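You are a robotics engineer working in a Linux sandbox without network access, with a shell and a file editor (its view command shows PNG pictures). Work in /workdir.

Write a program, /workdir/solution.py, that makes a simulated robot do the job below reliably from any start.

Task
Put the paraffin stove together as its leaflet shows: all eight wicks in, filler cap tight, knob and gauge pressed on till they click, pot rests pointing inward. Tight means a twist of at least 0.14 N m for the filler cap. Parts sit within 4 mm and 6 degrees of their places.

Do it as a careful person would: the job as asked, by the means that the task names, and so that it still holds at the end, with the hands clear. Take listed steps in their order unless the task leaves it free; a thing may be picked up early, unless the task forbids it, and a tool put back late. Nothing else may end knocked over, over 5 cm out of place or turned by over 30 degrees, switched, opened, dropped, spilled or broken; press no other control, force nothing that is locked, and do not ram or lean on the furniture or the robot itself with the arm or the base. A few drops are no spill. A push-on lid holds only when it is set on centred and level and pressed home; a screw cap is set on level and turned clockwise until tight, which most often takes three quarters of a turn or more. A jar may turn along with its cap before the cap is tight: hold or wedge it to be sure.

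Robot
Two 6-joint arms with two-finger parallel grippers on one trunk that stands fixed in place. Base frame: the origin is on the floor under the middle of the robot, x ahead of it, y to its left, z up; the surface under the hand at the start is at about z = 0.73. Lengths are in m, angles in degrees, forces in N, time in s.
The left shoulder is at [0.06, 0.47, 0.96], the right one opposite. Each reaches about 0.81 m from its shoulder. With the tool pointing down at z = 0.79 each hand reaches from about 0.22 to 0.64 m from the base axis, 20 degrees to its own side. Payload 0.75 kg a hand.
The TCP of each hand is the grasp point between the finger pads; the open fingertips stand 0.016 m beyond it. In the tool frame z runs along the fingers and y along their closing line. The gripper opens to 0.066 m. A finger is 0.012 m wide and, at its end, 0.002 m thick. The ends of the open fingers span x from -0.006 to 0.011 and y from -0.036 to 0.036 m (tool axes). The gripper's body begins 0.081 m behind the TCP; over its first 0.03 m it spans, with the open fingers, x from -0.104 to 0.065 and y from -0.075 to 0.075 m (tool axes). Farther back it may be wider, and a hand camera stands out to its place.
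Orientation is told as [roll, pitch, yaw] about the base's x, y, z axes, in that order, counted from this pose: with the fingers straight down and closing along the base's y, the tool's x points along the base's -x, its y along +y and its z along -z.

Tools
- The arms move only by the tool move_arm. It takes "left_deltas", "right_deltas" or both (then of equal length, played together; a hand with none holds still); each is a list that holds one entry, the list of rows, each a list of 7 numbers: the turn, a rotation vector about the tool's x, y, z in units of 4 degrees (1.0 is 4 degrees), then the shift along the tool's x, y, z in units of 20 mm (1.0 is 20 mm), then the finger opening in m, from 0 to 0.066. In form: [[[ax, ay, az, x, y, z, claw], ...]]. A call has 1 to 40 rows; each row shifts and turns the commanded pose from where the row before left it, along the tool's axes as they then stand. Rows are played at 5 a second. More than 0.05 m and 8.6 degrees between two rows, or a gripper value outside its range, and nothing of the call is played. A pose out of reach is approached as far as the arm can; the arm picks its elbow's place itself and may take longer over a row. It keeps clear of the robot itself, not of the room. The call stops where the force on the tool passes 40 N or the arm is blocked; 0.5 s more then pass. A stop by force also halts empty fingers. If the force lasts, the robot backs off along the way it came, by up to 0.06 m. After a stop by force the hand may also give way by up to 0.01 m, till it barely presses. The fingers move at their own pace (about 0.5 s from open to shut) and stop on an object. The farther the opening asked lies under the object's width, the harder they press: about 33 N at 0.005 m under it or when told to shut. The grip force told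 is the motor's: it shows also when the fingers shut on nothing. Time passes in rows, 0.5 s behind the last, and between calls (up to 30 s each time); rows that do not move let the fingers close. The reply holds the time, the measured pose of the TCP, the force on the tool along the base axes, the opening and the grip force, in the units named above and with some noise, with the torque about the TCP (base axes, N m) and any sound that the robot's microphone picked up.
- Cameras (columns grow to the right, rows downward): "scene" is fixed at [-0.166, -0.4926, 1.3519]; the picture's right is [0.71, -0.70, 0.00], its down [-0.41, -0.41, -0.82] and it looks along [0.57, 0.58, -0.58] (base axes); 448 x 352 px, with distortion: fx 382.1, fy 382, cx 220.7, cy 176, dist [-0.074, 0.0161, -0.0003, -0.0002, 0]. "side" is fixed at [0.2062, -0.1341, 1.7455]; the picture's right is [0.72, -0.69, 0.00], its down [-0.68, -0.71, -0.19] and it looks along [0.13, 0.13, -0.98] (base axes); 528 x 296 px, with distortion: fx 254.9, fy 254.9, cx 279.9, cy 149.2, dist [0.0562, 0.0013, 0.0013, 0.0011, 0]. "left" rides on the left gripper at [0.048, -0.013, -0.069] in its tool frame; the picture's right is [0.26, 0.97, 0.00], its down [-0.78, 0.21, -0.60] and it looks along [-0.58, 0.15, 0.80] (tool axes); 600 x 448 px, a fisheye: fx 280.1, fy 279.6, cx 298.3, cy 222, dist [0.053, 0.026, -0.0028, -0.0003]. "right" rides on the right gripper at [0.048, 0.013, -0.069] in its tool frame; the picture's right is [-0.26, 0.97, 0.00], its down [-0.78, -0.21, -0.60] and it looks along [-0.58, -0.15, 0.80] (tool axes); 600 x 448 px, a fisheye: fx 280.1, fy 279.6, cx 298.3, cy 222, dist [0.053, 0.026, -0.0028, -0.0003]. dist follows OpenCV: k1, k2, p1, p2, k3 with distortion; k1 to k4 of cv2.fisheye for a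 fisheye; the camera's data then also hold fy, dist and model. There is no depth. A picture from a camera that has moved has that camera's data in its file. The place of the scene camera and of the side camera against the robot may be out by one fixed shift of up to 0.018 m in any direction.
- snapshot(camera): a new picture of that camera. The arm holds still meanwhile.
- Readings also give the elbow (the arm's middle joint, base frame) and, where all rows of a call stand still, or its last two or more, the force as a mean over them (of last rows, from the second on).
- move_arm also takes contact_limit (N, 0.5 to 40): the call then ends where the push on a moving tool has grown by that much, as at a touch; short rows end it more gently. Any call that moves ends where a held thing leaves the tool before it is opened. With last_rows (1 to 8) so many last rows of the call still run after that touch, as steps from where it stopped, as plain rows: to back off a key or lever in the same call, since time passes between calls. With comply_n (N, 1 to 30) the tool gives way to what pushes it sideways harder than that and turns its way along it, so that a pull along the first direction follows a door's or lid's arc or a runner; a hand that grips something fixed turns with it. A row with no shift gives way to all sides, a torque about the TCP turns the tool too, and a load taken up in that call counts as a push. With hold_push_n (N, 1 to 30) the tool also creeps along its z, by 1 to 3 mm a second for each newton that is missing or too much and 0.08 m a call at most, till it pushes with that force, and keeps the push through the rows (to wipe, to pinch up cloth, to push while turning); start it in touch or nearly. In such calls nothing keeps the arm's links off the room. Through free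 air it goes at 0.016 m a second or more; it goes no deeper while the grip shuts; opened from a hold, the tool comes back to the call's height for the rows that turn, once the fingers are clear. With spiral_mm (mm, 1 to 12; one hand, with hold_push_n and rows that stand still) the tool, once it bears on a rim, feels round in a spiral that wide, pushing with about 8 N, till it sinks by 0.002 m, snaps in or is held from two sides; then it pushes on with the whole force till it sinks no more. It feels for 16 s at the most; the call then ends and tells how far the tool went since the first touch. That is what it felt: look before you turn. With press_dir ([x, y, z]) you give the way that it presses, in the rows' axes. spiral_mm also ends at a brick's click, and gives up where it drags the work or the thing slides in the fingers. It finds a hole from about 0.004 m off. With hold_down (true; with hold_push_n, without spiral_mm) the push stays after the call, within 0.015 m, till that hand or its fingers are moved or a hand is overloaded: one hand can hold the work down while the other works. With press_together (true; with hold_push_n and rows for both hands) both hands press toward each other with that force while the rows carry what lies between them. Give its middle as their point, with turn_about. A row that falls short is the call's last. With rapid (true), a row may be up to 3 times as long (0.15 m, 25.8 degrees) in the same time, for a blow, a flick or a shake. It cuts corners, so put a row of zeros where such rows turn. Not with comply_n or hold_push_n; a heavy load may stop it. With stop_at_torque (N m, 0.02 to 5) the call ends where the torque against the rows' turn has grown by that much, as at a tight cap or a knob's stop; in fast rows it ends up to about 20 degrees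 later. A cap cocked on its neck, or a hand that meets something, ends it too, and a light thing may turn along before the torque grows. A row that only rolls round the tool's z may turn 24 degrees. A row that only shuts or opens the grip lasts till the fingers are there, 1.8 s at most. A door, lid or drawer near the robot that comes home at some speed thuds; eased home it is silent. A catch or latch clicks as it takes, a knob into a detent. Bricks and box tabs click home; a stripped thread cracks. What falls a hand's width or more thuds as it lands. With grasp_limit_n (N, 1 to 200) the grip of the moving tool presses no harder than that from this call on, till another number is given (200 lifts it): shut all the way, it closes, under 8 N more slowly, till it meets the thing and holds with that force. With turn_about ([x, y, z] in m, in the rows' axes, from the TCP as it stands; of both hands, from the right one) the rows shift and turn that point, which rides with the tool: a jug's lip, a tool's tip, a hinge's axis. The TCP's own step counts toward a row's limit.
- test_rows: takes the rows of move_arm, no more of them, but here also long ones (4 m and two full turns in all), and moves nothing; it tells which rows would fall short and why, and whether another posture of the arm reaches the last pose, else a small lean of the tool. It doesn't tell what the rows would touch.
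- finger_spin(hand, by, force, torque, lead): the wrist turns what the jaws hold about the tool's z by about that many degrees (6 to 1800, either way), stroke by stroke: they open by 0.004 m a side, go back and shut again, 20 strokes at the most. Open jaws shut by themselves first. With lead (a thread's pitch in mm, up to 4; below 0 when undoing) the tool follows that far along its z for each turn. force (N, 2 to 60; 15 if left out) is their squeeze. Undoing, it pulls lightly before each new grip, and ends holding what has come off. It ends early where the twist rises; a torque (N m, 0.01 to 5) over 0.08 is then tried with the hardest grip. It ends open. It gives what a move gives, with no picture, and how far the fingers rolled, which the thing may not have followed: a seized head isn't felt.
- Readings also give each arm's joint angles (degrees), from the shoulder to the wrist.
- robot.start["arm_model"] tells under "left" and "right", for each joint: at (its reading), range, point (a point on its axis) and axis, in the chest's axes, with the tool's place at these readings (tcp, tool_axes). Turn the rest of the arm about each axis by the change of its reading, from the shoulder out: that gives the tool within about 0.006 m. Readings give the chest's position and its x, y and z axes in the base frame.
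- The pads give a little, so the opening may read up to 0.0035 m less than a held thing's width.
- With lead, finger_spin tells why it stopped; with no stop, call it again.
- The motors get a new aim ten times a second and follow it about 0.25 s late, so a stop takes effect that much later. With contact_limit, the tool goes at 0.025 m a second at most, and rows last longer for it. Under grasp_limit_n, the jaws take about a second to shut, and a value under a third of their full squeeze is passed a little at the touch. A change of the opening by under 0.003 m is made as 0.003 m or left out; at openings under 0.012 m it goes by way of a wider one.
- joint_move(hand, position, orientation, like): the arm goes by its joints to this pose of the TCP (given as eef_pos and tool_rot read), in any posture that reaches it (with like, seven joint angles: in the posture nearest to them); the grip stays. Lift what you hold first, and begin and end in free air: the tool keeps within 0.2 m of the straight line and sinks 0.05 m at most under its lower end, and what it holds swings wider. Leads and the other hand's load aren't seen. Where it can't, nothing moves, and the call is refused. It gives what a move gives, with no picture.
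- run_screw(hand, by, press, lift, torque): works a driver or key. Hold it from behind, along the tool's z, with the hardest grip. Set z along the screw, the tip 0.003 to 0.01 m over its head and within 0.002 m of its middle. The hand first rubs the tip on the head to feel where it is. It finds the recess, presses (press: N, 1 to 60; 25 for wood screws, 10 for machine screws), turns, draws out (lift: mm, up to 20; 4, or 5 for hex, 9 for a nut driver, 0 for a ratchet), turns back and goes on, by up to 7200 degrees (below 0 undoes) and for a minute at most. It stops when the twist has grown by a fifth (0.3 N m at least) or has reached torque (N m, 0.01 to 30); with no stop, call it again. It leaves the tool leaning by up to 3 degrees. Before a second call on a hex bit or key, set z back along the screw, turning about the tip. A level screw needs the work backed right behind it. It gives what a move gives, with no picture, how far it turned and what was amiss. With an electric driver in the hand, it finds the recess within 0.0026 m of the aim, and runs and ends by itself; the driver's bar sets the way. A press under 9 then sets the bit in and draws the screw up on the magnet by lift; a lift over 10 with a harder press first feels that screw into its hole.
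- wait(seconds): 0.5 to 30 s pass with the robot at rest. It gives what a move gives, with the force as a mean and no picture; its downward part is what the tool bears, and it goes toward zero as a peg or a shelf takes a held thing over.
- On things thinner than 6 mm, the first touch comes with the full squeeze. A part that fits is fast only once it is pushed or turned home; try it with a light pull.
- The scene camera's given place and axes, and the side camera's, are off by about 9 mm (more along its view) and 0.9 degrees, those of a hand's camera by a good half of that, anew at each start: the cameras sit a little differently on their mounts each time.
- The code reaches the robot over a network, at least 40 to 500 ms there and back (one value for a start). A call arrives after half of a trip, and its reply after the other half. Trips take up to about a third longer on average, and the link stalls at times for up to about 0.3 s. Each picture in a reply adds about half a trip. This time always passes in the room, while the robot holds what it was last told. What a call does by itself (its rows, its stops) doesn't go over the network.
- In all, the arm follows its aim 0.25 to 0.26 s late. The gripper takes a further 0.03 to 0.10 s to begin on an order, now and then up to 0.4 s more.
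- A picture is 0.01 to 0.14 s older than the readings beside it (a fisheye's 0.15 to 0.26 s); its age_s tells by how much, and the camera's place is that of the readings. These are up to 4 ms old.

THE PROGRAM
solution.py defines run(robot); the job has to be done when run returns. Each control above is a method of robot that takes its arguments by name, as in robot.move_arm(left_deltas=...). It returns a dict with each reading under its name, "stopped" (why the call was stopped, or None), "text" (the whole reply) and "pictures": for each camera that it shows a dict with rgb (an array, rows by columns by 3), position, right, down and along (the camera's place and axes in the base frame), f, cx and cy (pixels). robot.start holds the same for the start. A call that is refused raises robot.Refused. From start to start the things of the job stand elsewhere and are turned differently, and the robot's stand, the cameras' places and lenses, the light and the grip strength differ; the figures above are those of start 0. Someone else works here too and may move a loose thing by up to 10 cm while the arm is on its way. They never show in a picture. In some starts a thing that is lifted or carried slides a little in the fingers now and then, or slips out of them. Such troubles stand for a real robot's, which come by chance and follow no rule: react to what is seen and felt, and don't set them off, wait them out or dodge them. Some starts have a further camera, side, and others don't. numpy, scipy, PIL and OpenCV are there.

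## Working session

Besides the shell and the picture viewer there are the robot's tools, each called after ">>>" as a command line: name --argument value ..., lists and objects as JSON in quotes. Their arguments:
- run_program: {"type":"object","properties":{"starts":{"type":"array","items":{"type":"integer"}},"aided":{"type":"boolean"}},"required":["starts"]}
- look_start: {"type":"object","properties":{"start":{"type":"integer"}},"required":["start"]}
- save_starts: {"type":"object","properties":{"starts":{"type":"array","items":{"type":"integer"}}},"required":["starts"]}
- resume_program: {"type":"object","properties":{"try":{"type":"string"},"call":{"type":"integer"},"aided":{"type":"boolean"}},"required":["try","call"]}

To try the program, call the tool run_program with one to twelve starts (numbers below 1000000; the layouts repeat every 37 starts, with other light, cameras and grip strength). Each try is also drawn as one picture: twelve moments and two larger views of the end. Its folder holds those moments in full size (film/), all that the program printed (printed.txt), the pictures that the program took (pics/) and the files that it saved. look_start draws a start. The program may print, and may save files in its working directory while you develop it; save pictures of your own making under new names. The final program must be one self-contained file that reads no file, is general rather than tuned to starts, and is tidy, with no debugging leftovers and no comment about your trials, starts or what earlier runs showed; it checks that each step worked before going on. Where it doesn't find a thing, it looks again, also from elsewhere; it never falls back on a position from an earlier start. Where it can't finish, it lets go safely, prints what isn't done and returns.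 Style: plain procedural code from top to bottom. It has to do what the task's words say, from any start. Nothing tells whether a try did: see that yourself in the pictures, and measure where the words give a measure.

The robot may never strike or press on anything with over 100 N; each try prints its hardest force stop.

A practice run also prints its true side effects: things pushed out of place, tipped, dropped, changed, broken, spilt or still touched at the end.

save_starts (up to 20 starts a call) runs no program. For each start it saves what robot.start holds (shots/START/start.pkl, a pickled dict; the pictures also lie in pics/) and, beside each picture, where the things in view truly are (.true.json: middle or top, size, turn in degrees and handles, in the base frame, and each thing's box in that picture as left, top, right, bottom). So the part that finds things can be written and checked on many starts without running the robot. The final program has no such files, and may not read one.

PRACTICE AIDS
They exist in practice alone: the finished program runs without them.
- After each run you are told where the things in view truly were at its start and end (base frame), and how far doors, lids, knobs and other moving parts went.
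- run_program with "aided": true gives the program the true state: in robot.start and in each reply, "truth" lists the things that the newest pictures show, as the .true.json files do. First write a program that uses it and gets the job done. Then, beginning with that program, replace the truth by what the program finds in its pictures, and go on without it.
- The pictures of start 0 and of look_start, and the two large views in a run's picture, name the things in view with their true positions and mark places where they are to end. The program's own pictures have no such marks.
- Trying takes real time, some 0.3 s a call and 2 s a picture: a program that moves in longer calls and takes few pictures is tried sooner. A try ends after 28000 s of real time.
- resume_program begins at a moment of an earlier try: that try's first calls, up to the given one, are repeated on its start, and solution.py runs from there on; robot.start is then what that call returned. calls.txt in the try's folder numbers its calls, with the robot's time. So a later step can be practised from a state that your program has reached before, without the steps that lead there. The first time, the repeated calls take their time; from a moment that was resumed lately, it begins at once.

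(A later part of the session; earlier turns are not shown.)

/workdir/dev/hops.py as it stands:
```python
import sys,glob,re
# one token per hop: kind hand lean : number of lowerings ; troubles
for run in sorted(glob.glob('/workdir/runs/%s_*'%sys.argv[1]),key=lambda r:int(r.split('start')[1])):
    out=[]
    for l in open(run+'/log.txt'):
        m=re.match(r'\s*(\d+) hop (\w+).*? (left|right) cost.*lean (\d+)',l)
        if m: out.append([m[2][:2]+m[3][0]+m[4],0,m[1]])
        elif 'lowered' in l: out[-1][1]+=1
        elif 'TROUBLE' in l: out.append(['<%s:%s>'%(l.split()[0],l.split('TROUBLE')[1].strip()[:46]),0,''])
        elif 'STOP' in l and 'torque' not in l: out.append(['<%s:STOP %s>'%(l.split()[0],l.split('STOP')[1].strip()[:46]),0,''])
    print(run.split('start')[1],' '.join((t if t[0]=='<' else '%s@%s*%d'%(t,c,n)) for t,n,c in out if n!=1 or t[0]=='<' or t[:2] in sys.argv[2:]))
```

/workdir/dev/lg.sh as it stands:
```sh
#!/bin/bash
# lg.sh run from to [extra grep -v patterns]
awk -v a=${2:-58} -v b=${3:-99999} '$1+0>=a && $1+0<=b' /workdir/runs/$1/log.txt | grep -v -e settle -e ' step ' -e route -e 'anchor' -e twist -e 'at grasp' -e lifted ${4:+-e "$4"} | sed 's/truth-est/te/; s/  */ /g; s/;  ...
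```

>>> run_program --starts '[68,69,70,71,72,73,74,75,77,78,79,80]'

```text
start 68: the program ran to its end; ended at 2402 s after 1074 calls; force stops 0; side effects: none; picture: runs/050_start68/film.png
truly, at the start (base frame, m): stove tank middle [0.536, 0.097, 0.78], turned -91.0 degrees; stove wick middle [0.416, -0.095, 0.767], turned -7.0 degrees; stove wick middle [0.452, -0.099, 0.767], turned -7.0 degrees; stove wick middle [0.411, -0.131, 0.767], turned -7.0 degrees; stove wick middle [0.447, -0.135, 0.767], turned -7.0 degrees; stove wick middle [0.407, -0.166, 0.767], turned -7.0 degrees; stove wick middle [0.443, -0.171, 0.767], turned -7.0 degrees; stove wick middle [0.402, -0.202, 0.767], turned -7.0 degrees; stove wick middle [0.438, -0.207, 0.767], turned -7.0 degrees; inner sleeve middle [0.322, 0.316, 0.767], turned 49.0 degrees; outer sleeve middle [0.428, 0.294, 0.764], turned -3.0 degrees; heat shield middle [0.589, 0.295, 0.774], turned -70.0 degrees; flame spreader middle [0.322, 0.191, 0.743], turned 98.0 degrees; pot rest middle [0.514, -0.114, 0.819], turned -88.0 degrees; pot rest middle [0.556, -0.112, 0.819], turned -88.0 degrees; pot rest middle [0.598, -0.111, 0.819], turned -88.0 degrees
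truly, at the end (base frame, m): stove tank middle [0.367, 0.053, 0.78], turned -78.0 degrees; stove wick middle [0.339, 0.034, 0.817], turned -10.0 degrees; stove wick middle [0.334, 0.06, 0.817], turned -21.0 degrees; stove wick middle [0.395, 0.072, 0.817], turned -40.0 degrees; stove wick middle [0.4, 0.047, 0.817], turned -19.0 degrees; inner sleeve middle [0.366, 0.053, 0.859], turned 30.0 degrees; outer sleeve middle [0.367, 0.053, 0.856], turned -36.0 degrees; heat shield middle [0.367, 0.053, 0.866], turned -118.0 degrees; flame spreader middle [0.366, 0.052, 0.9], turned 95.0 degrees; pot rest middle [0.426, 0.066, 0.86], turned 12.0 degrees; pot rest middle [0.354, 0.113, 0.86], turned 102.0 degrees; pot rest middle [0.307, 0.041, 0.86], turned -168.0 degrees; pot rest middle [0.379, -0.005, 0.86], turned -78.0 degrees; filler cap middle [0.314, -0.027, 0.796], turned -29.0 degrees; wick knob middle [0.286, 0.106, 0.797], turned -175.0 degrees; fuel gauge middle [0.447, 0.001, 0.797], turned -43.0 degrees
The stove is put together.
calls 1074 clock 2402.0 cpu 89

start 69: the program ran to its end; ended at 2148 s after 1072 calls; force stops 0; side effects: none; picture: runs/050_start69/film.png
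truly, at the start (base frame, m): stove tank middle [0.565, 0.006, 0.78], turned -6.0 degrees; stove wick middle [0.329, -0.126, 0.767], turned 3.0 degrees; stove wick middle [0.365, -0.124, 0.767], turned 3.0 degrees; stove wick middle [0.331, -0.162, 0.767], turned 3.0 degrees; stove wick middle [0.367, -0.16, 0.767], turned 3.0 degrees; stove wick middle [0.332, -0.198, 0.767], turned 3.0 degrees; stove wick middle [0.368, -0.196, 0.767], turned 3.0 degrees; stove wick middle [0.334, -0.234, 0.767], turned 3.0 degrees; stove wick middle [0.37, -0.232, 0.767], turned 3.0 degrees; inner sleeve middle [0.299, 0.263, 0.767], turned 97.0 degrees; outer sleeve middle [0.402, 0.227, 0.764], turned 80.0 degrees; heat shield middle [0.573, 0.208, 0.774], turned -1.0 degrees; flame spreader middle [0.397, 0.077, 0.743], turned 12.0 degrees; pot rest middle [0.44, -0.178, 0.819], turned -103.0 degrees; pot rest middle [0.481, -0.187, 0.819], turned -103.0 degrees; pot rest middle [0.522, -0.197, 0.819], turned -103.0 degrees
truly, at the end (base frame, m): stove tank middle [0.345, 0.101, 0.78], turned 0.0 degrees; stove wick middle [0.358, 0.132, 0.817], turned -46.0 degrees; inner sleeve middle [0.345, 0.101, 0.859], turned 81.0 degrees; outer sleeve middle [0.345, 0.099, 0.856], turned 98.0 degrees; heat shield middle [0.345, 0.101, 0.866], turned -47.0 degrees; flame spreader middle [0.344, 0.102, 0.9], turned -3.0 degrees; pot rest middle [0.345, 0.161, 0.859], turned 90.0 degrees; pot rest middle [0.285, 0.1, 0.86], turned -180.0 degrees; pot rest middle [0.406, 0.1, 0.86], turned 0.0 degrees; pot rest middle [0.345, 0.04, 0.859], turned -90.0 degrees; filler cap middle [0.414, 0.033, 0.796], turned 138.0 degrees; wick knob middle [0.278, 0.032, 0.797], turned 135.0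 degrees; fuel gauge middle [0.413, 0.169, 0.797], turned -102.0 degrees; cloves pot middle [0.32, 0.489, 0.758], turned -90.0 degrees; feed worm middle [0.315, -0.425, 0.75], turned -90.0 degrees; grinding burr middle [0.315, -0.335, 0.737], turned -90.0 degrees
The stove is put together.
calls 1072 clock 2148.3 cpu 99

start 70: the program ran to its end; ended at 3069 s after 1649 calls; force stops 0; side effects: none; picture: runs/050_start70/film.png
truly, at the start (base frame, m): stove tank middle [0.618, 0.186, 0.78], turned 96.0 degrees; stove wick middle [0.408, 0.006, 0.767], turned -8.0 degrees; stove wick middle [0.443, 0.001, 0.767], turned -8.0 degrees; stove wick middle [0.403, -0.029, 0.767], turned -8.0 degrees; stove wick middle [0.438, -0.035, 0.767], turned -8.0 degrees; stove wick middle [0.398, -0.065, 0.767], turned -8.0 degrees; stove wick middle [0.433, -0.07, 0.767], turned -8.0 degrees; stove wick middle [0.392, -0.101, 0.767], turned -8.0 degrees; stove wick middle [0.428, -0.106, 0.767], turned -8.0 degrees; inner sleeve middle [0.32, 0.412, 0.767], turned 152.0 degrees; outer sleeve middle [0.439, 0.398, 0.764], turned 39.0 degrees; heat shield middle [0.637, 0.386, 0.774], turned -5.0 degrees; flame spreader middle [0.435, 0.199, 0.743], turned -47.0 degrees; pot rest middle [0.506, -0.064, 0.819], turned -91.0 degrees; pot rest middle [0.548, -0.064, 0.819], turned -91.0 degrees; pot rest middle [0.59, -0.064, 0.819], turned -91.0 degrees
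truly, at the end (base frame, m): stove tank middle [0.391, 0.157, 0.78], turned 103.0 degrees; stove wick middle [0.424, 0.152, 0.817], turned -3.0 degrees; stove wick middle [0.418, 0.177, 0.817], turned 20.0 degrees; stove wick middle [0.363, 0.137, 0.817], turned 43.0 degrees; stove wick middle [0.358, 0.162, 0.817], turned 40.0 degrees; inner sleeve middle [0.391, 0.157, 0.859], turned 122.0 degrees; outer sleeve middle [0.39, 0.157, 0.856], turned 10.0 degrees; heat shield middle [0.39, 0.157, 0.866], turned -79.0 degrees; flame spreader middle [0.39, 0.157, 0.9], turned -62.0 degrees; pot rest middle [0.377, 0.215, 0.859], turned 103.0 degrees; pot rest middle [0.45, 0.171, 0.86], turned 13.0 degrees; pot rest middle [0.332, 0.143, 0.86], turned -167.0 degrees; pot rest middle [0.405, 0.098, 0.86], turned -76.0 degrees; filler cap middle [0.441, 0.239, 0.796], turned 169.0 degrees; wick knob middle [0.473, 0.106, 0.797], turned -16.0 degrees; fuel gauge middle [0.309, 0.207, 0.797], turned 69.0 degrees
The stove is put together.
calls 1649 clock 3068.6 cpu 101

start 71: the program ran to its end; ended at 2409 s after 1096 calls; force stops 0; side effects: none; picture: runs/050_start71/film.png
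truly, at the start (base frame, m): stove tank middle [0.548, 0.115, 0.78], turned -72.0 degrees; stove wick middle [0.337, -0.019, 0.767], turned 0.0 degrees; stove wick middle [0.373, -0.019, 0.767], turned 0.0 degrees; stove wick middle [0.337, -0.055, 0.767], turned 0.0 degrees; stove wick middle [0.373, -0.055, 0.767], turned 0.0 degrees; stove wick middle [0.337, -0.091, 0.767], turned 0.0 degrees; stove wick middle [0.373, -0.091, 0.767], turned 0.0 degrees; stove wick middle [0.337, -0.127, 0.767], turned 0.0 degrees; stove wick middle [0.373, -0.127, 0.767], turned 0.0 degrees; inner sleeve middle [0.343, 0.27, 0.767], turned 98.0 degrees; outer sleeve middle [0.488, 0.319, 0.764], turned -61.0 degrees; heat shield middle [0.68, 0.423, 0.774], turned 130.0 degrees; flame spreader middle [0.349, 0.151, 0.743], turned -27.0 degrees; pot rest middle [0.478, -0.109, 0.819], turned -96.0 degrees; pot rest middle [0.52, -0.114, 0.819], turned -96.0 degrees; pot rest middle [0.562, -0.118, 0.819], turned -96.0 degrees
truly, at the end (base frame, m): stove tank middle [0.35, 0.132, 0.78], turned -73.0 degrees; stove wick middle [0.353, 0.166, 0.817], turned -26.0 degrees; inner sleeve middle [0.35, 0.132, 0.859], turned 86.0 degrees; outer sleeve middle [0.349, 0.132, 0.856], turned -87.0 degrees; heat shield middle [0.351, 0.132, 0.866], turned 10.0 degrees; flame spreader middle [0.351, 0.132, 0.9], turned -24.0 degrees; pot rest middle [0.333, 0.189, 0.859], turned 107.0 degrees; pot rest middle [0.408, 0.15, 0.86], turned 17.0 degrees; pot rest middle [0.292, 0.114, 0.86], turned -163.0 degrees; pot rest middle [0.368, 0.074, 0.859], turned -73.0 degrees; filler cap middle [0.305, 0.047, 0.796], turned -107.0 degrees; wick knob middle [0.265, 0.177, 0.797], turned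 -146.0 degrees; fuel gauge middle [0.435, 0.087, 0.797], turned 35.0 degrees; feed worm middle [0.315, -0.325, 0.75], turned -90.0 degrees; mill bridge middle [0.3, -0.475, 0.736], turned -90.0 degrees; cloves pot middle [0.32, 0.589, 0.758], turned -90.0 degrees
The stove is put together.
calls 1096 clock 2408.7 cpu 81

start 72: the program ran to its end; ended at 2484 s after 1168 calls; force stops 0; side effects: none; picture: runs/050_start72/film.png
truly, at the start (base frame, m): stove tank middle [0.531, -0.021, 0.78], turned -104.0 degrees; stove wick middle [0.274, -0.175, 0.767], turned 15.0 degrees; stove wick middle [0.309, -0.165, 0.767], turned 15.0 degrees; stove wick middle [0.284, -0.209, 0.767], turned 15.0 degrees; stove wick middle [0.319, -0.2, 0.767], turned 15.0 degrees; stove wick middle [0.293, -0.244, 0.767], turned 15.0 degrees; stove wick middle [0.328, -0.234, 0.767], turned 15.0 degrees; stove wick middle [0.303, -0.279, 0.767], turned 15.0 degrees; stove wick middle [0.338, -0.269, 0.767], turned 15.0 degrees; inner sleeve middle [0.355, 0.238, 0.767], turned 156.0 degrees; outer sleeve middle [0.452, 0.177, 0.764], turned 85.0 degrees; heat shield middle [0.611, 0.201, 0.774], turned -32.0 degrees; flame spreader middle [0.29, -0.076, 0.743], turned 163.0 degrees; pot rest middle [0.452, -0.247, 0.819], turned -76.0 degrees; pot rest middle [0.493, -0.237, 0.819], turned -76.0 degrees; pot rest middle [0.534, -0.226, 0.819], turned -76.0 degrees
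truly, at the end (base frame, m): stove tank middle [0.366, 0.032, 0.78], turned -98.0 degrees; inner sleeve middle [0.366, 0.031, 0.859], turned 118.0 degrees; outer sleeve middle [0.365, 0.033, 0.856], turned 46.0 degrees; heat shield middle [0.365, 0.03, 0.866], turned -26.0 degrees; flame spreader middle [0.366, 0.031, 0.9], turned 21.0 degrees; pot rest middle [0.425, 0.023, 0.859], turned -8.0 degrees; pot rest middle [0.374, 0.092, 0.86], turned 82.0 degrees; pot rest middle [0.306, 0.04, 0.86], turned 172.0 degrees; pot rest middle [0.357, -0.028, 0.86], turned -97.0 degrees; filler cap middle [0.289, -0.026, 0.796], turned -64.0 degrees; wick knob middle [0.308, 0.109, 0.797], turned -128.0 degrees; fuel gauge middle [0.424, -0.045, 0.797], turned 97.0 degrees; cloves pot middle [0.32, 0.439, 0.758], turned -90.0 degrees; pepper pot middle [0.32, 0.501, 0.758], turned -90.0 degrees; feed worm middle [0.315, -0.475, 0.75], turned -90.0 degrees; salt pot middle [0.382, 0.439, 0.758], turned -90.0 degrees
The stove is put together.
calls 1168 clock 2483.8 cpu 139

start 73: the program ran to its end; ended at 2491 s after 1162 calls; force stops 0; side effects: none; picture: runs/050_start73/film.png
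truly, at the start (base frame, m): stove tank middle [0.517, 0.1, 0.78], turned -77.0 degrees; stove wick middle [0.358, -0.098, 0.767], turned 2.0 degrees; stove wick middle [0.394, -0.097, 0.767], turned 2.0 degrees; stove wick middle [0.359, -0.134, 0.767], turned 2.0 degrees; stove wick middle [0.395, -0.133, 0.767], turned 2.0 degrees; stove wick middle [0.36, -0.17, 0.767], turned 2.0 degrees; stove wick middle [0.396, -0.169, 0.767], turned 2.0 degrees; stove wick middle [0.361, -0.206, 0.767], turned 2.0 degrees; stove wick middle [0.397, -0.205, 0.767], turned 2.0 degrees; inner sleeve middle [0.292, 0.348, 0.767], turned -64.0 degrees; outer sleeve middle [0.42, 0.317, 0.764], turned 7.0 degrees; heat shield middle [0.563, 0.365, 0.774], turned 76.0 degrees; flame spreader middle [0.312, 0.223, 0.743], turned 117.0 degrees; pot rest middle [0.49, -0.137, 0.819], turned -72.0 degrees; pot rest middle [0.53, -0.124, 0.819], turned -72.0 degrees; pot rest middle [0.57, -0.111, 0.819], turned -72.0 degrees
truly, at the end (base frame, m): stove tank middle [0.361, 0.051, 0.78], turned -70.0 degrees; stove wick middle [0.327, 0.053, 0.817], turned 22.0 degrees; stove wick middle [0.338, 0.076, 0.817], turned 61.0 degrees; stove wick middle [0.383, 0.026, 0.817], turned -3.0 degrees; inner sleeve middle [0.361, 0.051, 0.859], turned -90.0 degrees; outer sleeve middle [0.361, 0.051, 0.856], turned -34.0 degrees; heat shield middle [0.36, 0.052, 0.866], turned 22.0 degrees; flame spreader middle [0.361, 0.051, 0.9], turned 107.0 degrees; pot rest middle [0.418, 0.071, 0.86], turned 20.0 degrees; pot rest middle [0.341, 0.108, 0.86], turned 110.0 degrees; pot rest middle [0.304, 0.03, 0.86], turned -161.0 degrees; pot rest middle [0.381, -0.006, 0.86], turned -69.0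 degrees; filler cap middle [0.32, -0.036, 0.796], turned -51.0 degrees; wick knob middle [0.274, 0.092, 0.797], turned -85.0 degrees; fuel gauge middle [0.448, 0.01, 0.797], turned 75.0 degrees; feed worm middle [0.315, -0.375, 0.75], turned -90.0 degrees
The stove is put together.
calls 1162 clock 2491.3 cpu 87

start 74: the program ran to its end; ended at 2044 s after 991 calls; force stops 0; side effects: none; picture: runs/050_start74/film.png
truly, at the start (base frame, m): stove tank middle [0.543, -0.045, 0.78], turned -81.0 degrees; stove wick middle [0.316, -0.146, 0.767], turned -22.0 degrees; stove wick middle [0.349, -0.16, 0.767], turned -22.0 degrees; stove wick middle [0.302, -0.179, 0.767], turned -22.0 degrees; stove wick middle [0.335, -0.193, 0.767], turned -22.0 degrees; stove wick middle [0.288, -0.212, 0.767], turned -22.0 degrees; stove wick middle [0.322, -0.226, 0.767], turned -22.0 degrees; stove wick middle [0.275, -0.246, 0.767], turned -22.0 degrees; stove wick middle [0.308, -0.259, 0.767], turned -22.0 degrees; inner sleeve middle [0.288, 0.235, 0.767], turned -102.0 degrees; outer sleeve middle [0.408, 0.17, 0.764], turned 109.0 degrees; heat shield middle [0.574, 0.218, 0.774], turned -134.0 degrees; flame spreader middle [0.288, 0.158, 0.743], turned -2.0 degrees; pot rest middle [0.498, -0.266, 0.819], turned -75.0 degrees; pot rest middle [0.539, -0.255, 0.819], turned -75.0 degrees; pot rest middle [0.579, -0.243, 0.819], turned -75.0 degrees
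truly, at the end (base frame, m): stove tank middle [0.361, 0.015, 0.78], turned -92.0 degrees; stove wick middle [0.392, 0.001, 0.817], turned 31.0 degrees; inner sleeve middle [0.361, 0.015, 0.859], turned -179.0 degrees; outer sleeve middle [0.362, 0.014, 0.856], turned 154.0 degrees; heat shield middle [0.361, 0.014, 0.866], turned 180.0 degrees; flame spreader middle [0.361, 0.014, 0.9], turned -19.0 degrees; pot rest middle [0.421, 0.013, 0.86], turned -2.0 degrees; pot rest middle [0.363, 0.076, 0.86], turned 88.0 degrees; pot rest middle [0.3, 0.016, 0.86], turned 177.0 degrees; pot rest middle [0.359, -0.045, 0.859], turned -92.0 degrees; filler cap middle [0.291, -0.051, 0.796], turned 39.0 degrees; wick knob middle [0.295, 0.085, 0.797], turned -135.0 degrees; fuel gauge middle [0.427, -0.055, 0.797], turned 143.0 degrees; cloves pot middle [0.32, 0.439, 0.758], turned -90.0 degrees; pepper pot middle [0.32, 0.501, 0.758], turned -90.0 degrees; feed worm middle [0.315, -0.475, 0.75], turned -90.0 degrees
The stove is put together.
calls 991 clock 2044.3 cpu 87

start 75: the program ran to its end; ended at 2093 s after 1024 calls; force stops 0; side effects: none; picture: runs/050_start75/film.png
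truly, at the start (base frame, m): stove tank middle [0.593, 0.03, 0.78], turned -75.0 degrees; stove wick middle [0.369, -0.152, 0.767], turned 18.0 degrees; stove wick middle [0.403, -0.141, 0.767], turned 18.0 degrees; stove wick middle [0.381, -0.186, 0.767], turned 18.0 degrees; stove wick middle [0.415, -0.175, 0.767], turned 18.0 degrees; stove wick middle [0.392, -0.221, 0.767], turned 18.0 degrees; stove wick middle [0.426, -0.209, 0.767], turned 18.0 degrees; stove wick middle [0.403, -0.255, 0.767], turned 18.0 degrees; stove wick middle [0.437, -0.243, 0.767], turned 18.0 degrees; inner sleeve middle [0.308, 0.228, 0.767], turned 97.0 degrees; outer sleeve middle [0.403, 0.249, 0.764], turned -97.0 degrees; heat shield middle [0.685, 0.244, 0.774], turned 1.0 degrees; flame spreader middle [0.412, 0.073, 0.743], turned -131.0 degrees; pot rest middle [0.51, -0.175, 0.819], turned -85.0 degrees; pot rest middle [0.552, -0.171, 0.819], turned -85.0 degrees; pot rest middle [0.594, -0.167, 0.819], turned -85.0 degrees
truly, at the end (base frame, m): stove tank middle [0.385, 0.01, 0.78], turned -91.0 degrees; stove wick middle [0.416, -0.004, 0.817], turned 47.0 degrees; inner sleeve middle [0.384, 0.009, 0.859], turned 111.0 degrees; outer sleeve middle [0.384, 0.011, 0.856], turned -97.0 degrees; heat shield middle [0.384, 0.01, 0.866], turned 2.0 degrees; flame spreader middle [0.385, 0.009, 0.9], turned -147.0 degrees; pot rest middle [0.385, 0.07, 0.86], turned 89.0 degrees; pot rest middle [0.445, 0.009, 0.86], turned -1.0 degrees; pot rest middle [0.324, 0.01, 0.86], turned 179.0 degrees; pot rest middle [0.385, -0.051, 0.86], turned -91.0 degrees; filler cap middle [0.316, -0.058, 0.796], turned -163.0 degrees; wick knob middle [0.317, 0.078, 0.797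], turned -92.0 degrees; fuel gauge middle [0.452, -0.059, 0.797], turned 163.0 degrees; feed worm middle [0.365, -0.425, 0.75], turned -90.0 degrees; cloves pot middle [0.37, 0.489, 0.758], turned -90.0 degrees; grinding burr middle [0.365, -0.335, 0.737], turned -90.0 degrees
The stove is put together.
calls 1024 clock 2093.0 cpu 92

start 77: the program ran to its end; ended at 2131 s after 1109 calls; force stops 0; side effects: none; picture: runs/050_start77/film.png
truly, at the start (base frame, m): stove tank middle [0.522, 0.017, 0.78], turned 91.0 degrees; stove wick middle [0.285, -0.081, 0.767], turned 19.0 degrees; stove wick middle [0.319, -0.069, 0.767], turned 19.0 degrees; stove wick middle [0.297, -0.115, 0.767], turned 19.0 degrees; stove wick middle [0.331, -0.103, 0.767], turned 19.0 degrees; stove wick middle [0.309, -0.149, 0.767], turned 19.0 degrees; stove wick middle [0.343, -0.137, 0.767], turned 19.0 degrees; stove wick middle [0.321, -0.183, 0.767], turned 19.0 degrees; stove wick middle [0.355, -0.171, 0.767], turned 19.0 degrees; inner sleeve middle [0.281, 0.227, 0.767], turned 89.0 degrees; outer sleeve middle [0.43, 0.255, 0.764], turned 0.0 degrees; heat shield middle [0.592, 0.227, 0.774], turned -117.0 degrees; flame spreader middle [0.309, 0.124, 0.743], turned 160.0 degrees; pot rest middle [0.458, -0.223, 0.819], turned -70.0 degrees; pot rest middle [0.497, -0.208, 0.819], turned -70.0 degrees; pot rest middle [0.536, -0.194, 0.819], turned -70.0 degrees
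truly, at the end (base frame, m): stove tank middle [0.353, 0.081, 0.78], turned 90.0 degrees; stove wick middle [0.321, 0.094, 0.817], turned 57.0 degrees; stove wick middle [0.385, 0.068, 0.817], turned 30.0 degrees; stove wick middle [0.366, 0.112, 0.817], turned 82.0 degrees; stove wick middle [0.384, 0.093, 0.817], turned 89.0 degrees; inner sleeve middle [0.353, 0.08, 0.859], turned 89.0 degrees; outer sleeve middle [0.352, 0.081, 0.856], turned -28.0 degrees; heat shield middle [0.352, 0.08, 0.866], turned -116.0 degrees; flame spreader middle [0.353, 0.081, 0.9], turned 162.0 degrees; pot rest middle [0.413, 0.081, 0.86], turned 0.0 degrees; pot rest middle [0.353, 0.141, 0.859], turned 90.0 degrees; pot rest middle [0.293, 0.08, 0.859], turned -180.0 degrees; pot rest middle [0.354, 0.02, 0.86], turned -90.0 degrees; filler cap middle [0.421, 0.149, 0.796], turned 12.0 degrees; wick knob middle [0.421, 0.013, 0.797], turned -121.0 degrees; fuel gauge middle [0.285, 0.148, 0.797], turned 89.0 degrees
The stove is put together.
calls 1109 clock 2131.4 cpu 85

start 78: the program ran to its end; ended at 2034 s after 1016 calls; force stops 0; side effects: none; picture: runs/050_start78/film.png
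truly, at the start (base frame, m): stove tank middle [0.489, -0.016, 0.78], turned -84.0 degrees; stove wick middle [0.295, -0.227, 0.767], turned 35.0 degrees; stove wick middle [0.324, -0.206, 0.767], turned 35.0 degrees; stove wick middle [0.316, -0.256, 0.767], turned 35.0 degrees; stove wick middle [0.345, -0.236, 0.767], turned 35.0 degrees; stove wick middle [0.337, -0.286, 0.767], turned 35.0 degrees; stove wick middle [0.366, -0.265, 0.767], turned 35.0 degrees; stove wick middle [0.357, -0.315, 0.767], turned 35.0 degrees; stove wick middle [0.387, -0.294, 0.767], turned 35.0 degrees; inner sleeve middle [0.283, 0.026, 0.767], turned -106.0 degrees; outer sleeve middle [0.45, 0.235, 0.764], turned 79.0 degrees; heat shield middle [0.592, 0.184, 0.774], turned 81.0 degrees; flame spreader middle [0.286, 0.123, 0.743], turned -177.0 degrees; pot rest middle [0.462, -0.203, 0.819], turned -101.0 degrees; pot rest middle [0.503, -0.21, 0.819], turned -101.0 degrees; pot rest middle [0.545, -0.218, 0.819], turned -101.0 degrees
truly, at the end (base frame, m): stove tank middle [0.357, 0.008, 0.78], turned -96.0 degrees; stove wick middle [0.373, 0.037, 0.817], turned 112.0 degrees; inner sleeve middle [0.357, 0.008, 0.859], turned -157.0 degrees; outer sleeve middle [0.357, 0.008, 0.856], turned 102.0 degrees; heat shield middle [0.357, 0.008, 0.866], turned 61.0 degrees; flame spreader middle [0.356, 0.007, 0.9], turned 73.0 degrees; pot rest middle [0.417, 0.001, 0.86], turned -6.0 degrees; pot rest middle [0.364, 0.067, 0.859], turned 84.0 degrees; pot rest middle [0.297, 0.014, 0.86], turned 174.0 degrees; pot rest middle [0.351, -0.052, 0.86], turned -96.0 degrees; filler cap middle [0.282, -0.053, 0.796], turned 97.0 degrees; wick knob middle [0.297, 0.083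, 0.797], turned -3.0 degrees; fuel gauge middle [0.418, -0.067, 0.797], turned -123.0 degrees; cloves pot middle [0.32, 0.439, 0.758], turned -90.0 degrees; pepper pot middle [0.32, 0.501, 0.758], turned -90.0 degrees; feed worm middle [0.315, -0.475, 0.75], turned -90.0 degrees
The stove is put together.
calls 1016 clock 2033.9 cpu 97

start 79: the program ran to its end; ended at 2147 s after 1054 calls; force stops 0; side effects: none; picture: runs/050_start79/film.png
truly, at the start (base frame, m): stove tank middle [0.557, 0.057, 0.78], turned 93.0 degrees; stove wick middle [0.347, -0.064, 0.767], turned -14.0 degrees; stove wick middle [0.382, -0.073, 0.767], turned -14.0 degrees; stove wick middle [0.338, -0.099, 0.767], turned -14.0 degrees; stove wick middle [0.373, -0.108, 0.767], turned -14.0 degrees; stove wick middle [0.329, -0.134, 0.767], turned -14.0 degrees; stove wick middle [0.364, -0.143, 0.767], turned -14.0 degrees; stove wick middle [0.321, -0.169, 0.767], turned -14.0 degrees; stove wick middle [0.356, -0.178, 0.767], turned -14.0 degrees; inner sleeve middle [0.383, 0.016, 0.767], turned -31.0 degrees; outer sleeve middle [0.372, 0.243, 0.764], turned 104.0 degrees; heat shield middle [0.604, 0.305, 0.774], turned 75.0 degrees; flame spreader middle [0.268, 0.252, 0.743], turned -82.0 degrees; pot rest middle [0.468, -0.13, 0.819], turned -113.0 degrees; pot rest middle [0.507, -0.147, 0.819], turned -113.0 degrees; pot rest middle [0.545, -0.163, 0.819], turned -113.0 degrees
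truly, at the end (base frame, m): stove tank middle [0.339, 0.085, 0.78], turned 97.0 degrees; stove wick middle [0.355, 0.055, 0.817], turned -12.0 degrees; stove wick middle [0.348, 0.118, 0.817], turned -72.0 degrees; inner sleeve middle [0.339, 0.086, 0.859], turned 9.0 degrees; outer sleeve middle [0.338, 0.085, 0.856], turned 81.0 degrees; heat shield middle [0.338, 0.085, 0.866], turned 52.0 degrees; flame spreader middle [0.339, 0.085, 0.9], turned -91.0 degrees; pot rest middle [0.331, 0.145, 0.859], turned 97.0 degrees; pot rest middle [0.399, 0.092, 0.86], turned 7.0 degrees; pot rest middle [0.279, 0.077, 0.86], turned -174.0 degrees; pot rest middle [0.345, 0.025, 0.859], turned -83.0 degrees; filler cap middle [0.398, 0.161, 0.796], turned -17.0 degrees; wick knob middle [0.414, 0.026, 0.797], turned 61.0 degrees; fuel gauge middle [0.263, 0.145, 0.797], turned -5.0 degrees; feed worm middle [0.315, -0.375, 0.75], turned -90.0 degrees; cloves pot middle [0.32, 0.539, 0.758], turned -90.0 degrees
The stove is put together.
calls 1054 clock 2147.3 cpu 87

start 80: the program ran to its end; ended at 1736 s after 928 calls; force stops 0; side effects: none; picture: runs/050_start80/film.png
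truly, at the start (base frame, m): stove tank middle [0.505, 0.135, 0.78], turned -90.0 degrees; stove wick middle [0.355, -0.033, 0.767], turned -1.0 degrees; stove wick middle [0.391, -0.034, 0.767], turned -1.0 degrees; stove wick middle [0.354, -0.069, 0.767], turned -1.0 degrees; stove wick middle [0.39, -0.07, 0.767], turned -1.0 degrees; stove wick middle [0.353, -0.105, 0.767], turned -1.0 degrees; stove wick middle [0.389, -0.106, 0.767], turned -1.0 degrees; stove wick middle [0.352, -0.141, 0.767], turned -1.0 degrees; stove wick middle [0.388, -0.142, 0.767], turned -1.0 degrees; inner sleeve middle [0.287, 0.352, 0.767], turned 173.0 degrees; outer sleeve middle [0.388, 0.308, 0.764], turned 2.0 degrees; heat shield middle [0.573, 0.333, 0.774], turned -108.0 degrees; flame spreader middle [0.325, 0.154, 0.743], turned 104.0 degrees; pot rest middle [0.45, -0.056, 0.819], turned -86.0 degrees; pot rest middle [0.491, -0.053, 0.819], turned -86.0 degrees; pot rest middle [0.533, -0.05, 0.819], turned -86.0 degrees
truly, at the end (base frame, m): stove tank middle [0.357, 0.115, 0.78], turned -84.0 degrees; stove wick middle [0.327, 0.099, 0.817], turned -19.0 degrees; stove wick middle [0.389, 0.106, 0.817], turned -9.0 degrees; stove wick middle [0.325, 0.125, 0.817], turned 36.0 degrees; stove wick middle [0.386, 0.132, 0.817], turned 24.0 degrees; stove wick middle [0.341, 0.145, 0.817], turned 75.0 degrees; inner sleeve middle [0.357, 0.116, 0.859], turned 150.0 degrees; outer sleeve middle [0.356, 0.116, 0.856], turned -21.0 degrees; heat shield middle [0.356, 0.115, 0.866], turned -133.0 degrees; flame spreader middle [0.356, 0.116, 0.9], turned 96.0 degrees; pot rest middle [0.351, 0.175, 0.86], turned 96.0 degrees; pot rest middle [0.297, 0.109,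 0.859], turned -174.0 degrees; pot rest middle [0.416, 0.122, 0.859], turned 6.0 degrees; pot rest middle [0.362, 0.055, 0.86], turned -84.0 degrees; filler cap middle [0.296, 0.041, 0.796], turned -135.0 degrees; wick knob middle [0.282, 0.176, 0.797], turned 153.0 degrees
The stove is put together.
calls 928 clock 1736.2 cpu 79
```

```bash
cd /workdir && grep TROUBLE runs/050_*/log.txt; python3 dev/hops.py 050 | tail -30
```

```text
runs/050_start68/log.txt: 321 TROUBLE the knob is not where it was
runs/050_start69/log.txt: 148 TROUBLE the outer sleeve is not where it was
runs/050_start70/log.txt: 831 TROUBLE the wick does not go in
runs/050_start70/log.txt: 840 TROUBLE the left arm does not reach along its way
runs/050_start72/log.txt: 790 TROUBLE the tank is not where it was
runs/050_start74/log.txt:  61 TROUBLE the outer sleeve is not where it was
68 <240:STOP stopped in row 8 (left h> gal10@252*4 knl0@319*0 <321:the knob is not where it was>
69 oul0@146*0 <148:the outer sleeve is not where it was> <302:STOP stopped in row 8 (left h> knr0@353*2
70 <239:STOP stopped in row 7 (left h> gal0@254*2 knl0@299*2 wil30@381*37 <831:the wick does not go in> <840:the left arm does not reach along its way> por50@1425*2
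71 <229:STOP stopped in row 7 (left h> inl0@632*3
72 <222:STOP stopped in row 8 (left h> wir20@351*2 wir0@593*4 por50@765*0 <790:the tank is not where it was> por0@861*2
73 <212:STOP stopped in row 10 (left> gar20@223*4 por10@733*2
74 oul0@59*0 <61:the outer sleeve is not where it was> <276:STOP stopped in row 3 (right>
75 <235:STOP stopped in row 7 (right> gar10@248*2
77 <222:STOP stopped in row 7 (left h> pol10@768*5
78 <212:STOP stopped in row 6 (left h>
79 <255:STOP stopped in row 7 (left h> knl10@302*2
80 <196:STOP stopped in row 6 (left h> gal10@225*2
```

View /workdir/runs/050_start70/film.png

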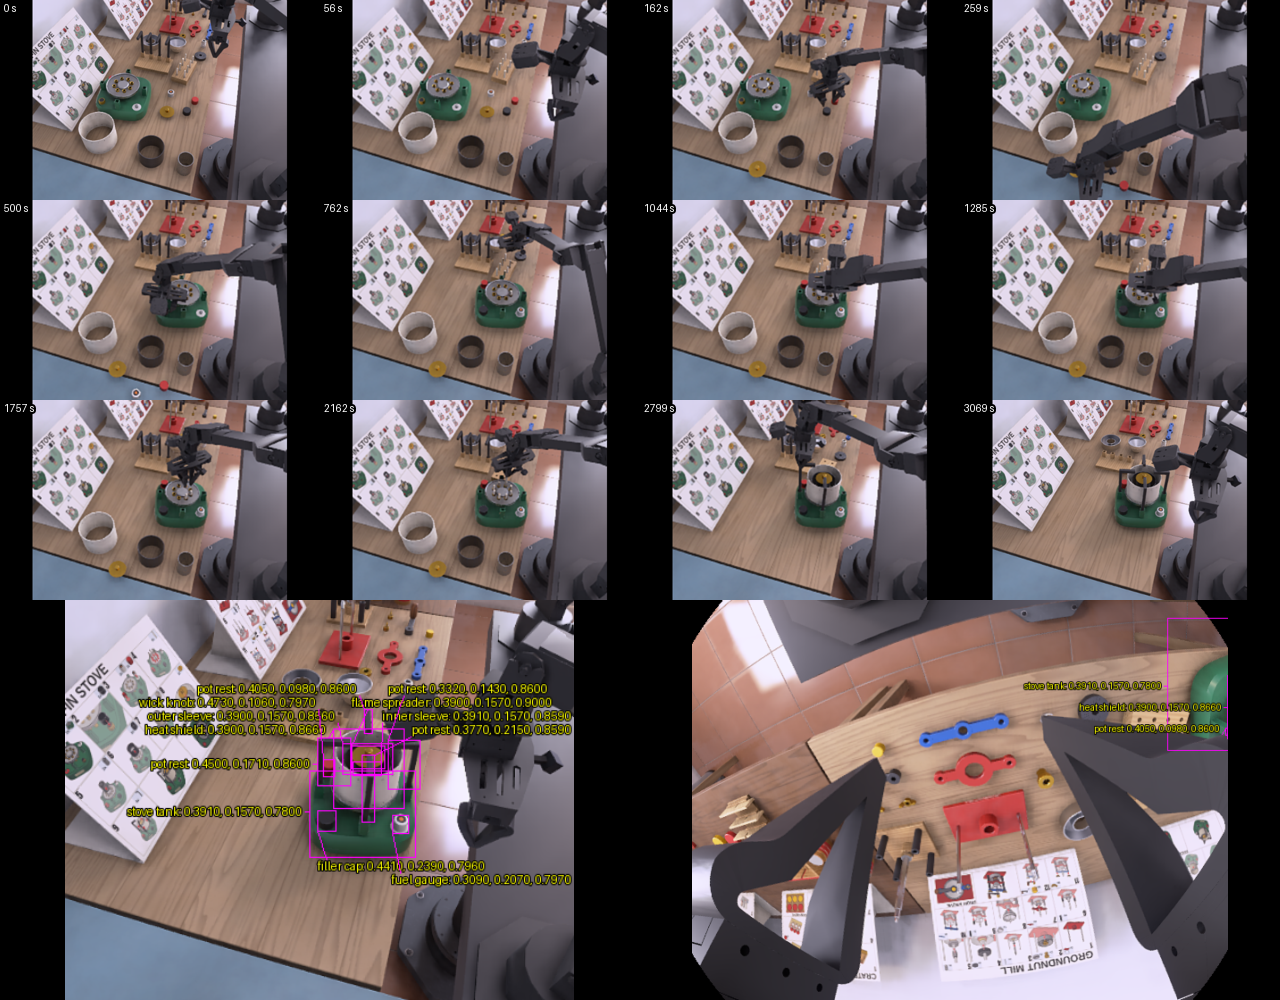

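```bash
cd /workdir && dev/lg.sh 050_start70 378 470 | cut -c1-190 | head -90; ls runs/050_start70/show | sed -n 1,200p | awk -F_ '$1>=375 && $1<=900' | tr '\n' ' '
```

```text
 379 tank 0.82/212 [-0.169 -0.042 -0.166 -0.497]
 379 seat wick 0.88/23 [ 0.1 -1.1 -0. 0.8 -0.4 -1.2] 
 381 hop wick left cost 6.5 [0. 0. 0.054] lean 30 from [ 0.436 -0.102] to [0.377 0.188] goal [0.377 0.188]
 383 part wick 0.87/33 [ 0.3 0.7 -0. -0.6 -1.4 -0. ] 
 386 width 0.0065
 394 load wick 0.85/34 [-1.8 8.9 -0. -8.2 -1.9 0.2] 
 394 tank 0.86/568 [ 0.207 -0.031 -0.356 -0.237]
 408 lowered in 12 [ 0.8 -0.8 41.1] mouth 44.0 [-1.4 1.4 9.4]
 419 lowered in 8 [ 1.9 0.1 41.2] mouth 44.0 [0. 2.5 8. ]
 428 lowered in 6 [ 0.9 -0.5 42.6] mouth 44.0 [-4.2 2.6 7.7]
 436 load wick 0.57/24 [-0.682 -0.28 0.116 0.24 -0.02 0.029] 
 436 tank 0.86/545 [-0.025 0.13 -0.102 -0.209]
 445 lowered in 7 [ 0.3 -0.4 43.7] mouth 44.0 [-2.3 1.1 7.5]
 457 lowered in 9 [-0.2 -0.3 43.3] mouth 44.0 [-3.6 1. 7.6]
 468 lowered in 8 [ 0.2 0.6 45.1] mouth 44.0 [-0.8 1.9 9.2]
0379_seat.jpg 0379_tank.jpg 0383_part.jpg 0394_load.jpg 0394_tank.jpg 0436_load.jpg 0436_tank.jpg 0561_load.jpg 0561_tank.jpg 0840_load.jpg 0849_load.jpg 0849_tank.jpg 0871_seat.jpg 0871_tank.jpg 0881_part.jpg 0885_part.jpg 0885_seat.jpg 0887_part.jpg 0887_seat.jpg 0889_part.jpg 0893_seat.jpg 0895_part.jpg 0895_seat.jpg 0897_seat.jpg 0897_tank.jpg 
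```

```bash
cd /workdir && grep -v "step\|settle" runs/050_start70/log.txt | awk '$1>=470 && $1<=960' | cut -c1-170 | head -120
```

```text
 480    lowered in 9 [ 0.8 -1.3 45.2] mouth 44.0 [1.8 1.9 9.5]
 490    lowered in 7 [-0.4  0.3 42.8] mouth 44.0 [-3.5  3.5  7. ]
 500    lowered in 7 [-0.3 -0.6 44.9] mouth 44.0 [-1.5  1.3  8.4]
 510    lowered in 7 [ 1.6 -1.2 45.1] mouth 44.0 [0.2 2.  6.3]
 521    lowered in 8 [ 0.6  0.  43.1] mouth 44.0 [-1.3  3.7  7.6]
 533    lowered in 9 [ 0.2 -0.3 45.2] mouth 44.0 [-2.6  4.2  7.5]
 543    lowered in 7 [-0.3 -0.4 43.4] mouth 44.0 [-3.   3.6  6.6]
 553    lowered in 7 [ 0.4 -0.9 43.5] mouth 44.0 [-2.7  1.8  7.8]
 561    load wick 0.61/25 [-1.6 -0.3  0.1 -0.1 -1.  -0.1] 
 561    tank 0.81/509 [ 0.159 -0.166 -0.229 -0.163]
 572    lowered in 9 [ 1.3 -0.6 45. ] mouth 44.0 [ 1.3  1.2 10.4]
 581    lowered in 6 [-0.1 -0.  44.5] mouth 44.0 [-1.5  1.8  5.8]
 591    lowered in 7 [ 1.2 -1.1 44.9] mouth 44.0 [ 0.4 -1.   9.5]
 600    lowered in 6 [ 1.4 -0.2 45. ] mouth 44.0 [-0.3  1.8  7.5]
 610    lowered in 7 [ 0.5 -1.1 44.6] mouth 44.0 [-1.2  0.7 11.7]
 622    lowered in 9 [-0.3  0.1 44.7] mouth 44.0 [-1.1  1.4  6.8]
 633    lowered in 8 [ 0.9 -0.8 44.8] mouth 44.0 [ 2.  -0.6  7.2]
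 643    lowered in 7 [-0.3 -0.6 43.6] mouth 44.0 [-2.1  2.7  7.1]
 655    lowered in 9 [ 0.7 -0.6 44.9] mouth 44.0 [-0.9  2.5  7.9]
 665    lowered in 7 [ 1.4 -0.5 44.5] mouth 44.0 [-1.4  3.4  7.4]
 676    lowered in 8 [ 0.4 -0.3 44. ] mouth 44.0 [-1.   3.5  8. ]
 690    lowered in 11 [ 0.8 -1.  44.8] mouth 44.0 [-0.7  0.3  8.4]
 702    lowered in 9 [ 0.8 -1.6 44.3] mouth 44.0 [ 0.5 -0.2  7.2]
 714    lowered in 9 [ 1.6 -0.4 44.1] mouth 44.0 [1.1 1.4 8.1]
 724    lowered in 7 [ 0.5 -1.3 43.7] mouth 44.0 [0.4 1.2 6.5]
 735    lowered in 8 [ 0.  -1.  43.6] mouth 44.0 [-2.5  2.1  9.9]
 748    lowered in 10 [ 1.6 -0.7 43.4] mouth 44.0 [-0.4  1.3  6.7]
 761    lowered in 10 [ 0.8 -0.3 43.4] mouth 44.0 [-2.9  1.8  6. ]
 776    lowered in 12 [ 1.  -0.6 43.1] mouth 44.0 [-2.9  3.8  8.2]
 790    lowered in 11 [ 0.1 -0.4 43. ] mouth 44.0 [-3.1  3.2  8.3]
 802    lowered in 9 [ 0.8 -1.6 42.7] mouth 44.0 [0.7 0.6 8.3]
 816    lowered in 11 [ 0.5 -0.7 41.9] mouth 44.0 [-1.7  2.4  7.5]
 829    lowered in 10 [ 1.1 -1.4 41.4] mouth 44.0 [2.6 0.5 6.6]
 831 TROUBLE the wick does not go in
 832    anchor left [-0.008  0.044 -0.06  -0.171  0.089  0.058]
 840    load wick 0.59/23 [  3.7 -28.4  -0.2  27.1   2.6   0.4] 
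 840 TROUBLE the left arm does not reach along its way
 841    anchor left [-0.02   0.423 -0.045  0.084  0.027  0.002]
 849    load wick 0.87/34 [ 0.649 -0.491  0.079  0.091  0.17  -0.066] 
 849    tank 0.86/576 [-0.067 -0.6    0.559 -0.184]
 868    lowered in 17 [ 0.6 -0.3 20.9] mouth 44.0 [-1.1  2.  13.8]
 871    tank 0.87/195 [ 0.042 -0.075  0.12  -0.462]
 871    seat wick 0.88/23 [ 0.2 -0.9  0.   0.5  0.1 -1.5] 
 875    anchor right [ 0.092  0.025 -0.014 -0.084  0.026  0.082]
 920    tank 0.74/1426 [ 0.035 -0.332 -0.394 -0.296]
 920    part wick 0.77/88 [-0.8  0.2 -0.   1.4  0.9 -0. ] 
 920    part wick 0.76/87 [-0.216 -0.53   0.    -0.274  0.231 -0.064] 
 920    part wick 0.88/98 [-0.2  1.5  0.  -3.5  0.1 -0.2] 
 920    part wick 0.87/99 [ 0.8  0.6 -0.   2.9  1.8 -0. ] 
 920    part wick 0.85/97 [ 0.174  0.181 -0.001 -0.561 -0.939 -0.037] 
 920    part wick 0.66/75 [-1.9 -1.5  0.   0.1 -1.4 -0.1] 
 920    part pot rest 0.87/179 [-1.8  0.1 -0.2  1.7 -4.   0. ] 
 920    part pot rest 0.72/164 [-1.4 -0.1 -0.8  0.3 -0.7 -0.4] 
 920    part pot rest 0.73/182 [-0.632  0.078 -0.563 -0.142  0.326 -0.419] 
 920    part pot rest 0.75/226 [-0.9  0.6 -0.9 -0.4 -1.1 -0.3] 
 920    part inner sleeve 0.73/338 [-0.  -0.  -0.  -0.3  2.2 -0.7] 
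 920 again: inner sleeve [0.327 0.413 0.729] [-0.  0.  1.] [np.float64(0.73)]
 920    part outer sleeve 0.68/510 [-0.  -0.  -0.   0.4  2.2 -0. ] 
 920 again: outer sleeve [0.446 0.4   0.73 ] [-0.  0.  1.] [np.float64(0.68)]
 920    part heat shield 0.81/747 [-0.   0.   0.  -1.  -0.4 -0.6] 
 920 again: heat shield [0.644 0.389 0.729] [0. 0. 1.] [np.float64(0.81)]
 920    part flame spreader 0.96/173 [ 0.  -0.  -0.   0.1  0.8 -1.1] 
 920 again: flame spreader [0.537 0.481 0.729] [-0. -0.  1.] [np.float64(0.96)]
 920    seat wick 0.78/101 [ 1.5  0.9 -0.  -0.6  1.  -0.1] 
 920    part wick 0.46/73 [ 5.6 -1.  -0.   5.   1.3 -0.1] 
 920    part wick 0.43/65 [ 6.4 -0.1 -0.   4.2  1.   0. ] 
 920    seat wick 0.36/47 [ 0.2 -0.4  0.   0.5  2.2 -0. ] 
 920    seat wick 0.37/48 [-1.6 -1.6  0.   0.8 -0.  -0.1] 
 920    seat wick 0.32/42 [ 0.396  0.111 -0.     0.948  0.804  0.054] 
 920    seat wick 0.37/48 [-1.1  0.3 -0.  -1.3  0.4 -0. ] 
 920    seat wick 0.31/39 [ 0.45   0.956  0.003 -0.376 -0.391 -0.17 ] 
 920    seat wick 0.45/58 [-0.9 -2.1  0.  -9.   2.3 -0.1] 
 920 again: wick [0.371 0.14  0.784] [-0.023 -0.02   1.   ] True
 921    anchor left [-0.017 -0.02  -0.025 -0.     0.046 -0.016]
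 922    anchor right [-0.001  0.341 -0.058  0.013  0.217  0.009]
 922 hop wick left cost 4.0 [0.    0.    0.055] lean 0 from [0.371 0.14 ] to [0.378 0.187] goal [0.378 0.187]
 925    tank 0.80/159 [-0.025  0.48   0.211 -0.367]
 925    seat wick 0.88/23 [ 0.3 -0.2  0.  -0.   0.1 -1.8] 
 927    at grasp [0.1 0.2 0.1 1.  0.3 2.2]
 928    width 0.0065
 929    lifted, width 0.0065
 936    load wick 0.91/32 [-0.1 -2.5 -0.1  2.9  0.2 -0. ] 
 936    tank 0.86/545 [-0.035 -0.232  0.103 -0.136]
 960    lowered in 22 [ 0.698  0.047 -0.037] mouth 44.0 [1.5 0.8 2.6]
```

```bash
cd /workdir && python3 dev/sh.py 420 3 'runs/050_start70/show/0394_load.jpg' 'runs/050_start70/show/0436_load.jpg' 'runs/050_start70/show/0561_load.jpg' 'runs/050_start70/show/0840_load.jpg' 'runs/050_start70/show/0849_load.jpg' 'runs/050_start70/show/0383_part.jpg' 2>&1 | tail -3; cat dev/sh.py; awk '$1>=381 && $1<=436' runs/050_start70/log.txt | cut -c1-150
```

```text
    return _nx.concatenate(arrs, 0, dtype=dtype, casting=casting)
           ~~~~~~~~~~~~~~~^^^^^^^^^^^^^^^^^^^^^^^^^^^^^^^^^^^^^^^
ValueError: need at least one array to concatenate
import sys,glob,cv2,numpy as np,os
# usage: sh.py size cols file-globs...
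size,cols=int(sys.argv[1]),int(sys.argv[2]); fs=[f for g in sys.argv[3:] for f in sorted(glob.glob('/workdir/runs/'+g))]
ims=[]
for f in fs:
    im=cv2.imread(f); k=size/max(im.shape[:2]); im=cv2.resize(im,None,fx=k,fy=k,interpolation=cv2.INTER_AREA); o=np.zeros((size,size,3),np.uint8); o[:im.shape[0],:im.shape[1]]=im[:size,:size]
    p=f.split('/'); cv2.putText(o,p[3].split('start')[-1]+':'+p[-1][:-4],(2,12),0,0.45,(0,255,255),1); ims.append(o)
while len(ims)%cols: ims.append(ims[0]*0)
cv2.imwrite('/workdir/v/m.jpg',np.vstack([np.hstack(ims[i:i+cols]) for i in range(0,len(ims),cols)]),[1,88]); print(len(fs))
 381    anchor right [0. 0. 0. 0. 0. 0.]
 381 hop wick left cost 6.5 [0.    0.    0.054] lean 30 from [ 0.436 -0.102] to [0.377 0.188] goal [0.377 0.188]
 383    part wick 0.87/33 [ 0.3  0.7 -0.  -0.6 -1.4 -0. ] 
 384    settle 0 [-1.1  0.3  0.3]
 385    at grasp [ 0.309 -0.036 -0.359 -0.183 -0.398  0.312]
 386    width 0.0065
 387    lifted, width 0.0065
 394    load wick 0.85/34 [-1.8  8.9 -0.  -8.2 -1.9  0.2] 
 394    tank 0.86/568 [ 0.207 -0.031 -0.356 -0.237]
 396       step [-0.6  0.5 48.8] [ 0.4 -0.6  1. ]
 397       step [-0.9  0.8 47.5] [0.  0.1 1.6]
 398       step [ 0.8  0.3 47.1] [-0.1  0.5  2.9]
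 399       step [ 0.4  0.3 46.7] [0.8 0.4 1.7]
 400       step [ 0.3  0.5 46.3] [ 0.7 -0.1  2.3]
 401       step [-0.2 -0.4 45.6] [1.7 0.9 1.3]
 402       step [-0.5 -0.5 45.1] [0.2 0.5 1.2]
 403       step [-0.5 -0.3 44.5] [0.6 0.6 1.1]
 404       step [-0.5 -0.1 43.4] [-1.1  0.5  2.4]
 405       step [-0.4 -0.7 42.7] [-0.6  0.2  2.8]
 406       step [ 0.2 -0.5 41.5] [ 0.6 -0.5  3. ]
 407       step [ 0.4 -0.4 41.3] [-1.9  0.2  5.4]
 408       step [ 0.8 -0.8 41.1] [-1.4  1.4  9.4]
 408    lowered in 12 [ 0.8 -0.8 41.1] mouth 44.0 [-1.4  1.4  9.4]
 411       step [ 0.5  0.7 46.9] [1.7 0.1 2.5]
 412       step [ 0.4  0.1 46.9] [-0.2 -0.8  2.1]
 413       step [-0.1  0.1 46.5] [1.1 0.2 1.9]
 414       step [-0.7 -0.5 44.9] [ 0.9 -0.2  2.8]
 415       step [-1.  0. 43.] [ 0.1 -1.7  1.4]
 416       step [-0.5 -0.2 42.6] [-1.1 -1.   3.5]
 417       step [ 1.2  0.3 41.8] [1.5 0.3 3.1]
 418       step [ 1.9  0.8 41.1] [ 0.2 -0.8  4. ]
 419       step [ 1.9  0.1 41.2] [0.  2.5 8. ]
 419    lowered in 8 [ 1.9  0.1 41.2] mouth 44.0 [0.  2.5 8. ]
 422       step [ 0.6 -1.4 48.5] [-0.5 -1.3  1.4]
 423       step [-0.1 -0.9 47.2] [1.4 0.5 2.6]
 424       step [-0.5  1.3 44.9] [ 0.9 -1.2  1.6]
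 425       step [ 0.3  0.5 44.8] [ 1.  -0.4  2.5]
 426       step [ 0.1  0.3 43.2] [ 0.8 -0.1  2. ]
 427       step [ 0.5 -0.  42.4] [-1.4  3.   6.8]
 428       step [ 0.9 -0.5 42.6] [-4.2  2.6  7.7]
 428    lowered in 6 [ 0.9 -0.5 42.6] mouth 44.0 [-4.2  2.6  7.7]
 436    load wick 0.57/24 [-0.682 -0.28   0.116  0.24  -0.02   0.029] 
 436    tank 0.86/545 [-0.025  0.13  -0.102 -0.209]
```

```bash
cd /workdir && python3 dev/sh.py 420 3 '050_start70/show/0394_load.jpg' '050_start70/show/0436_load.jpg' '050_start70/show/0561_load.jpg' '050_start70/show/0840_load.jpg' '050_start70/show/0849_load.jpg' '050_start70/show/0383_part.jpg'
```

```text
6
```

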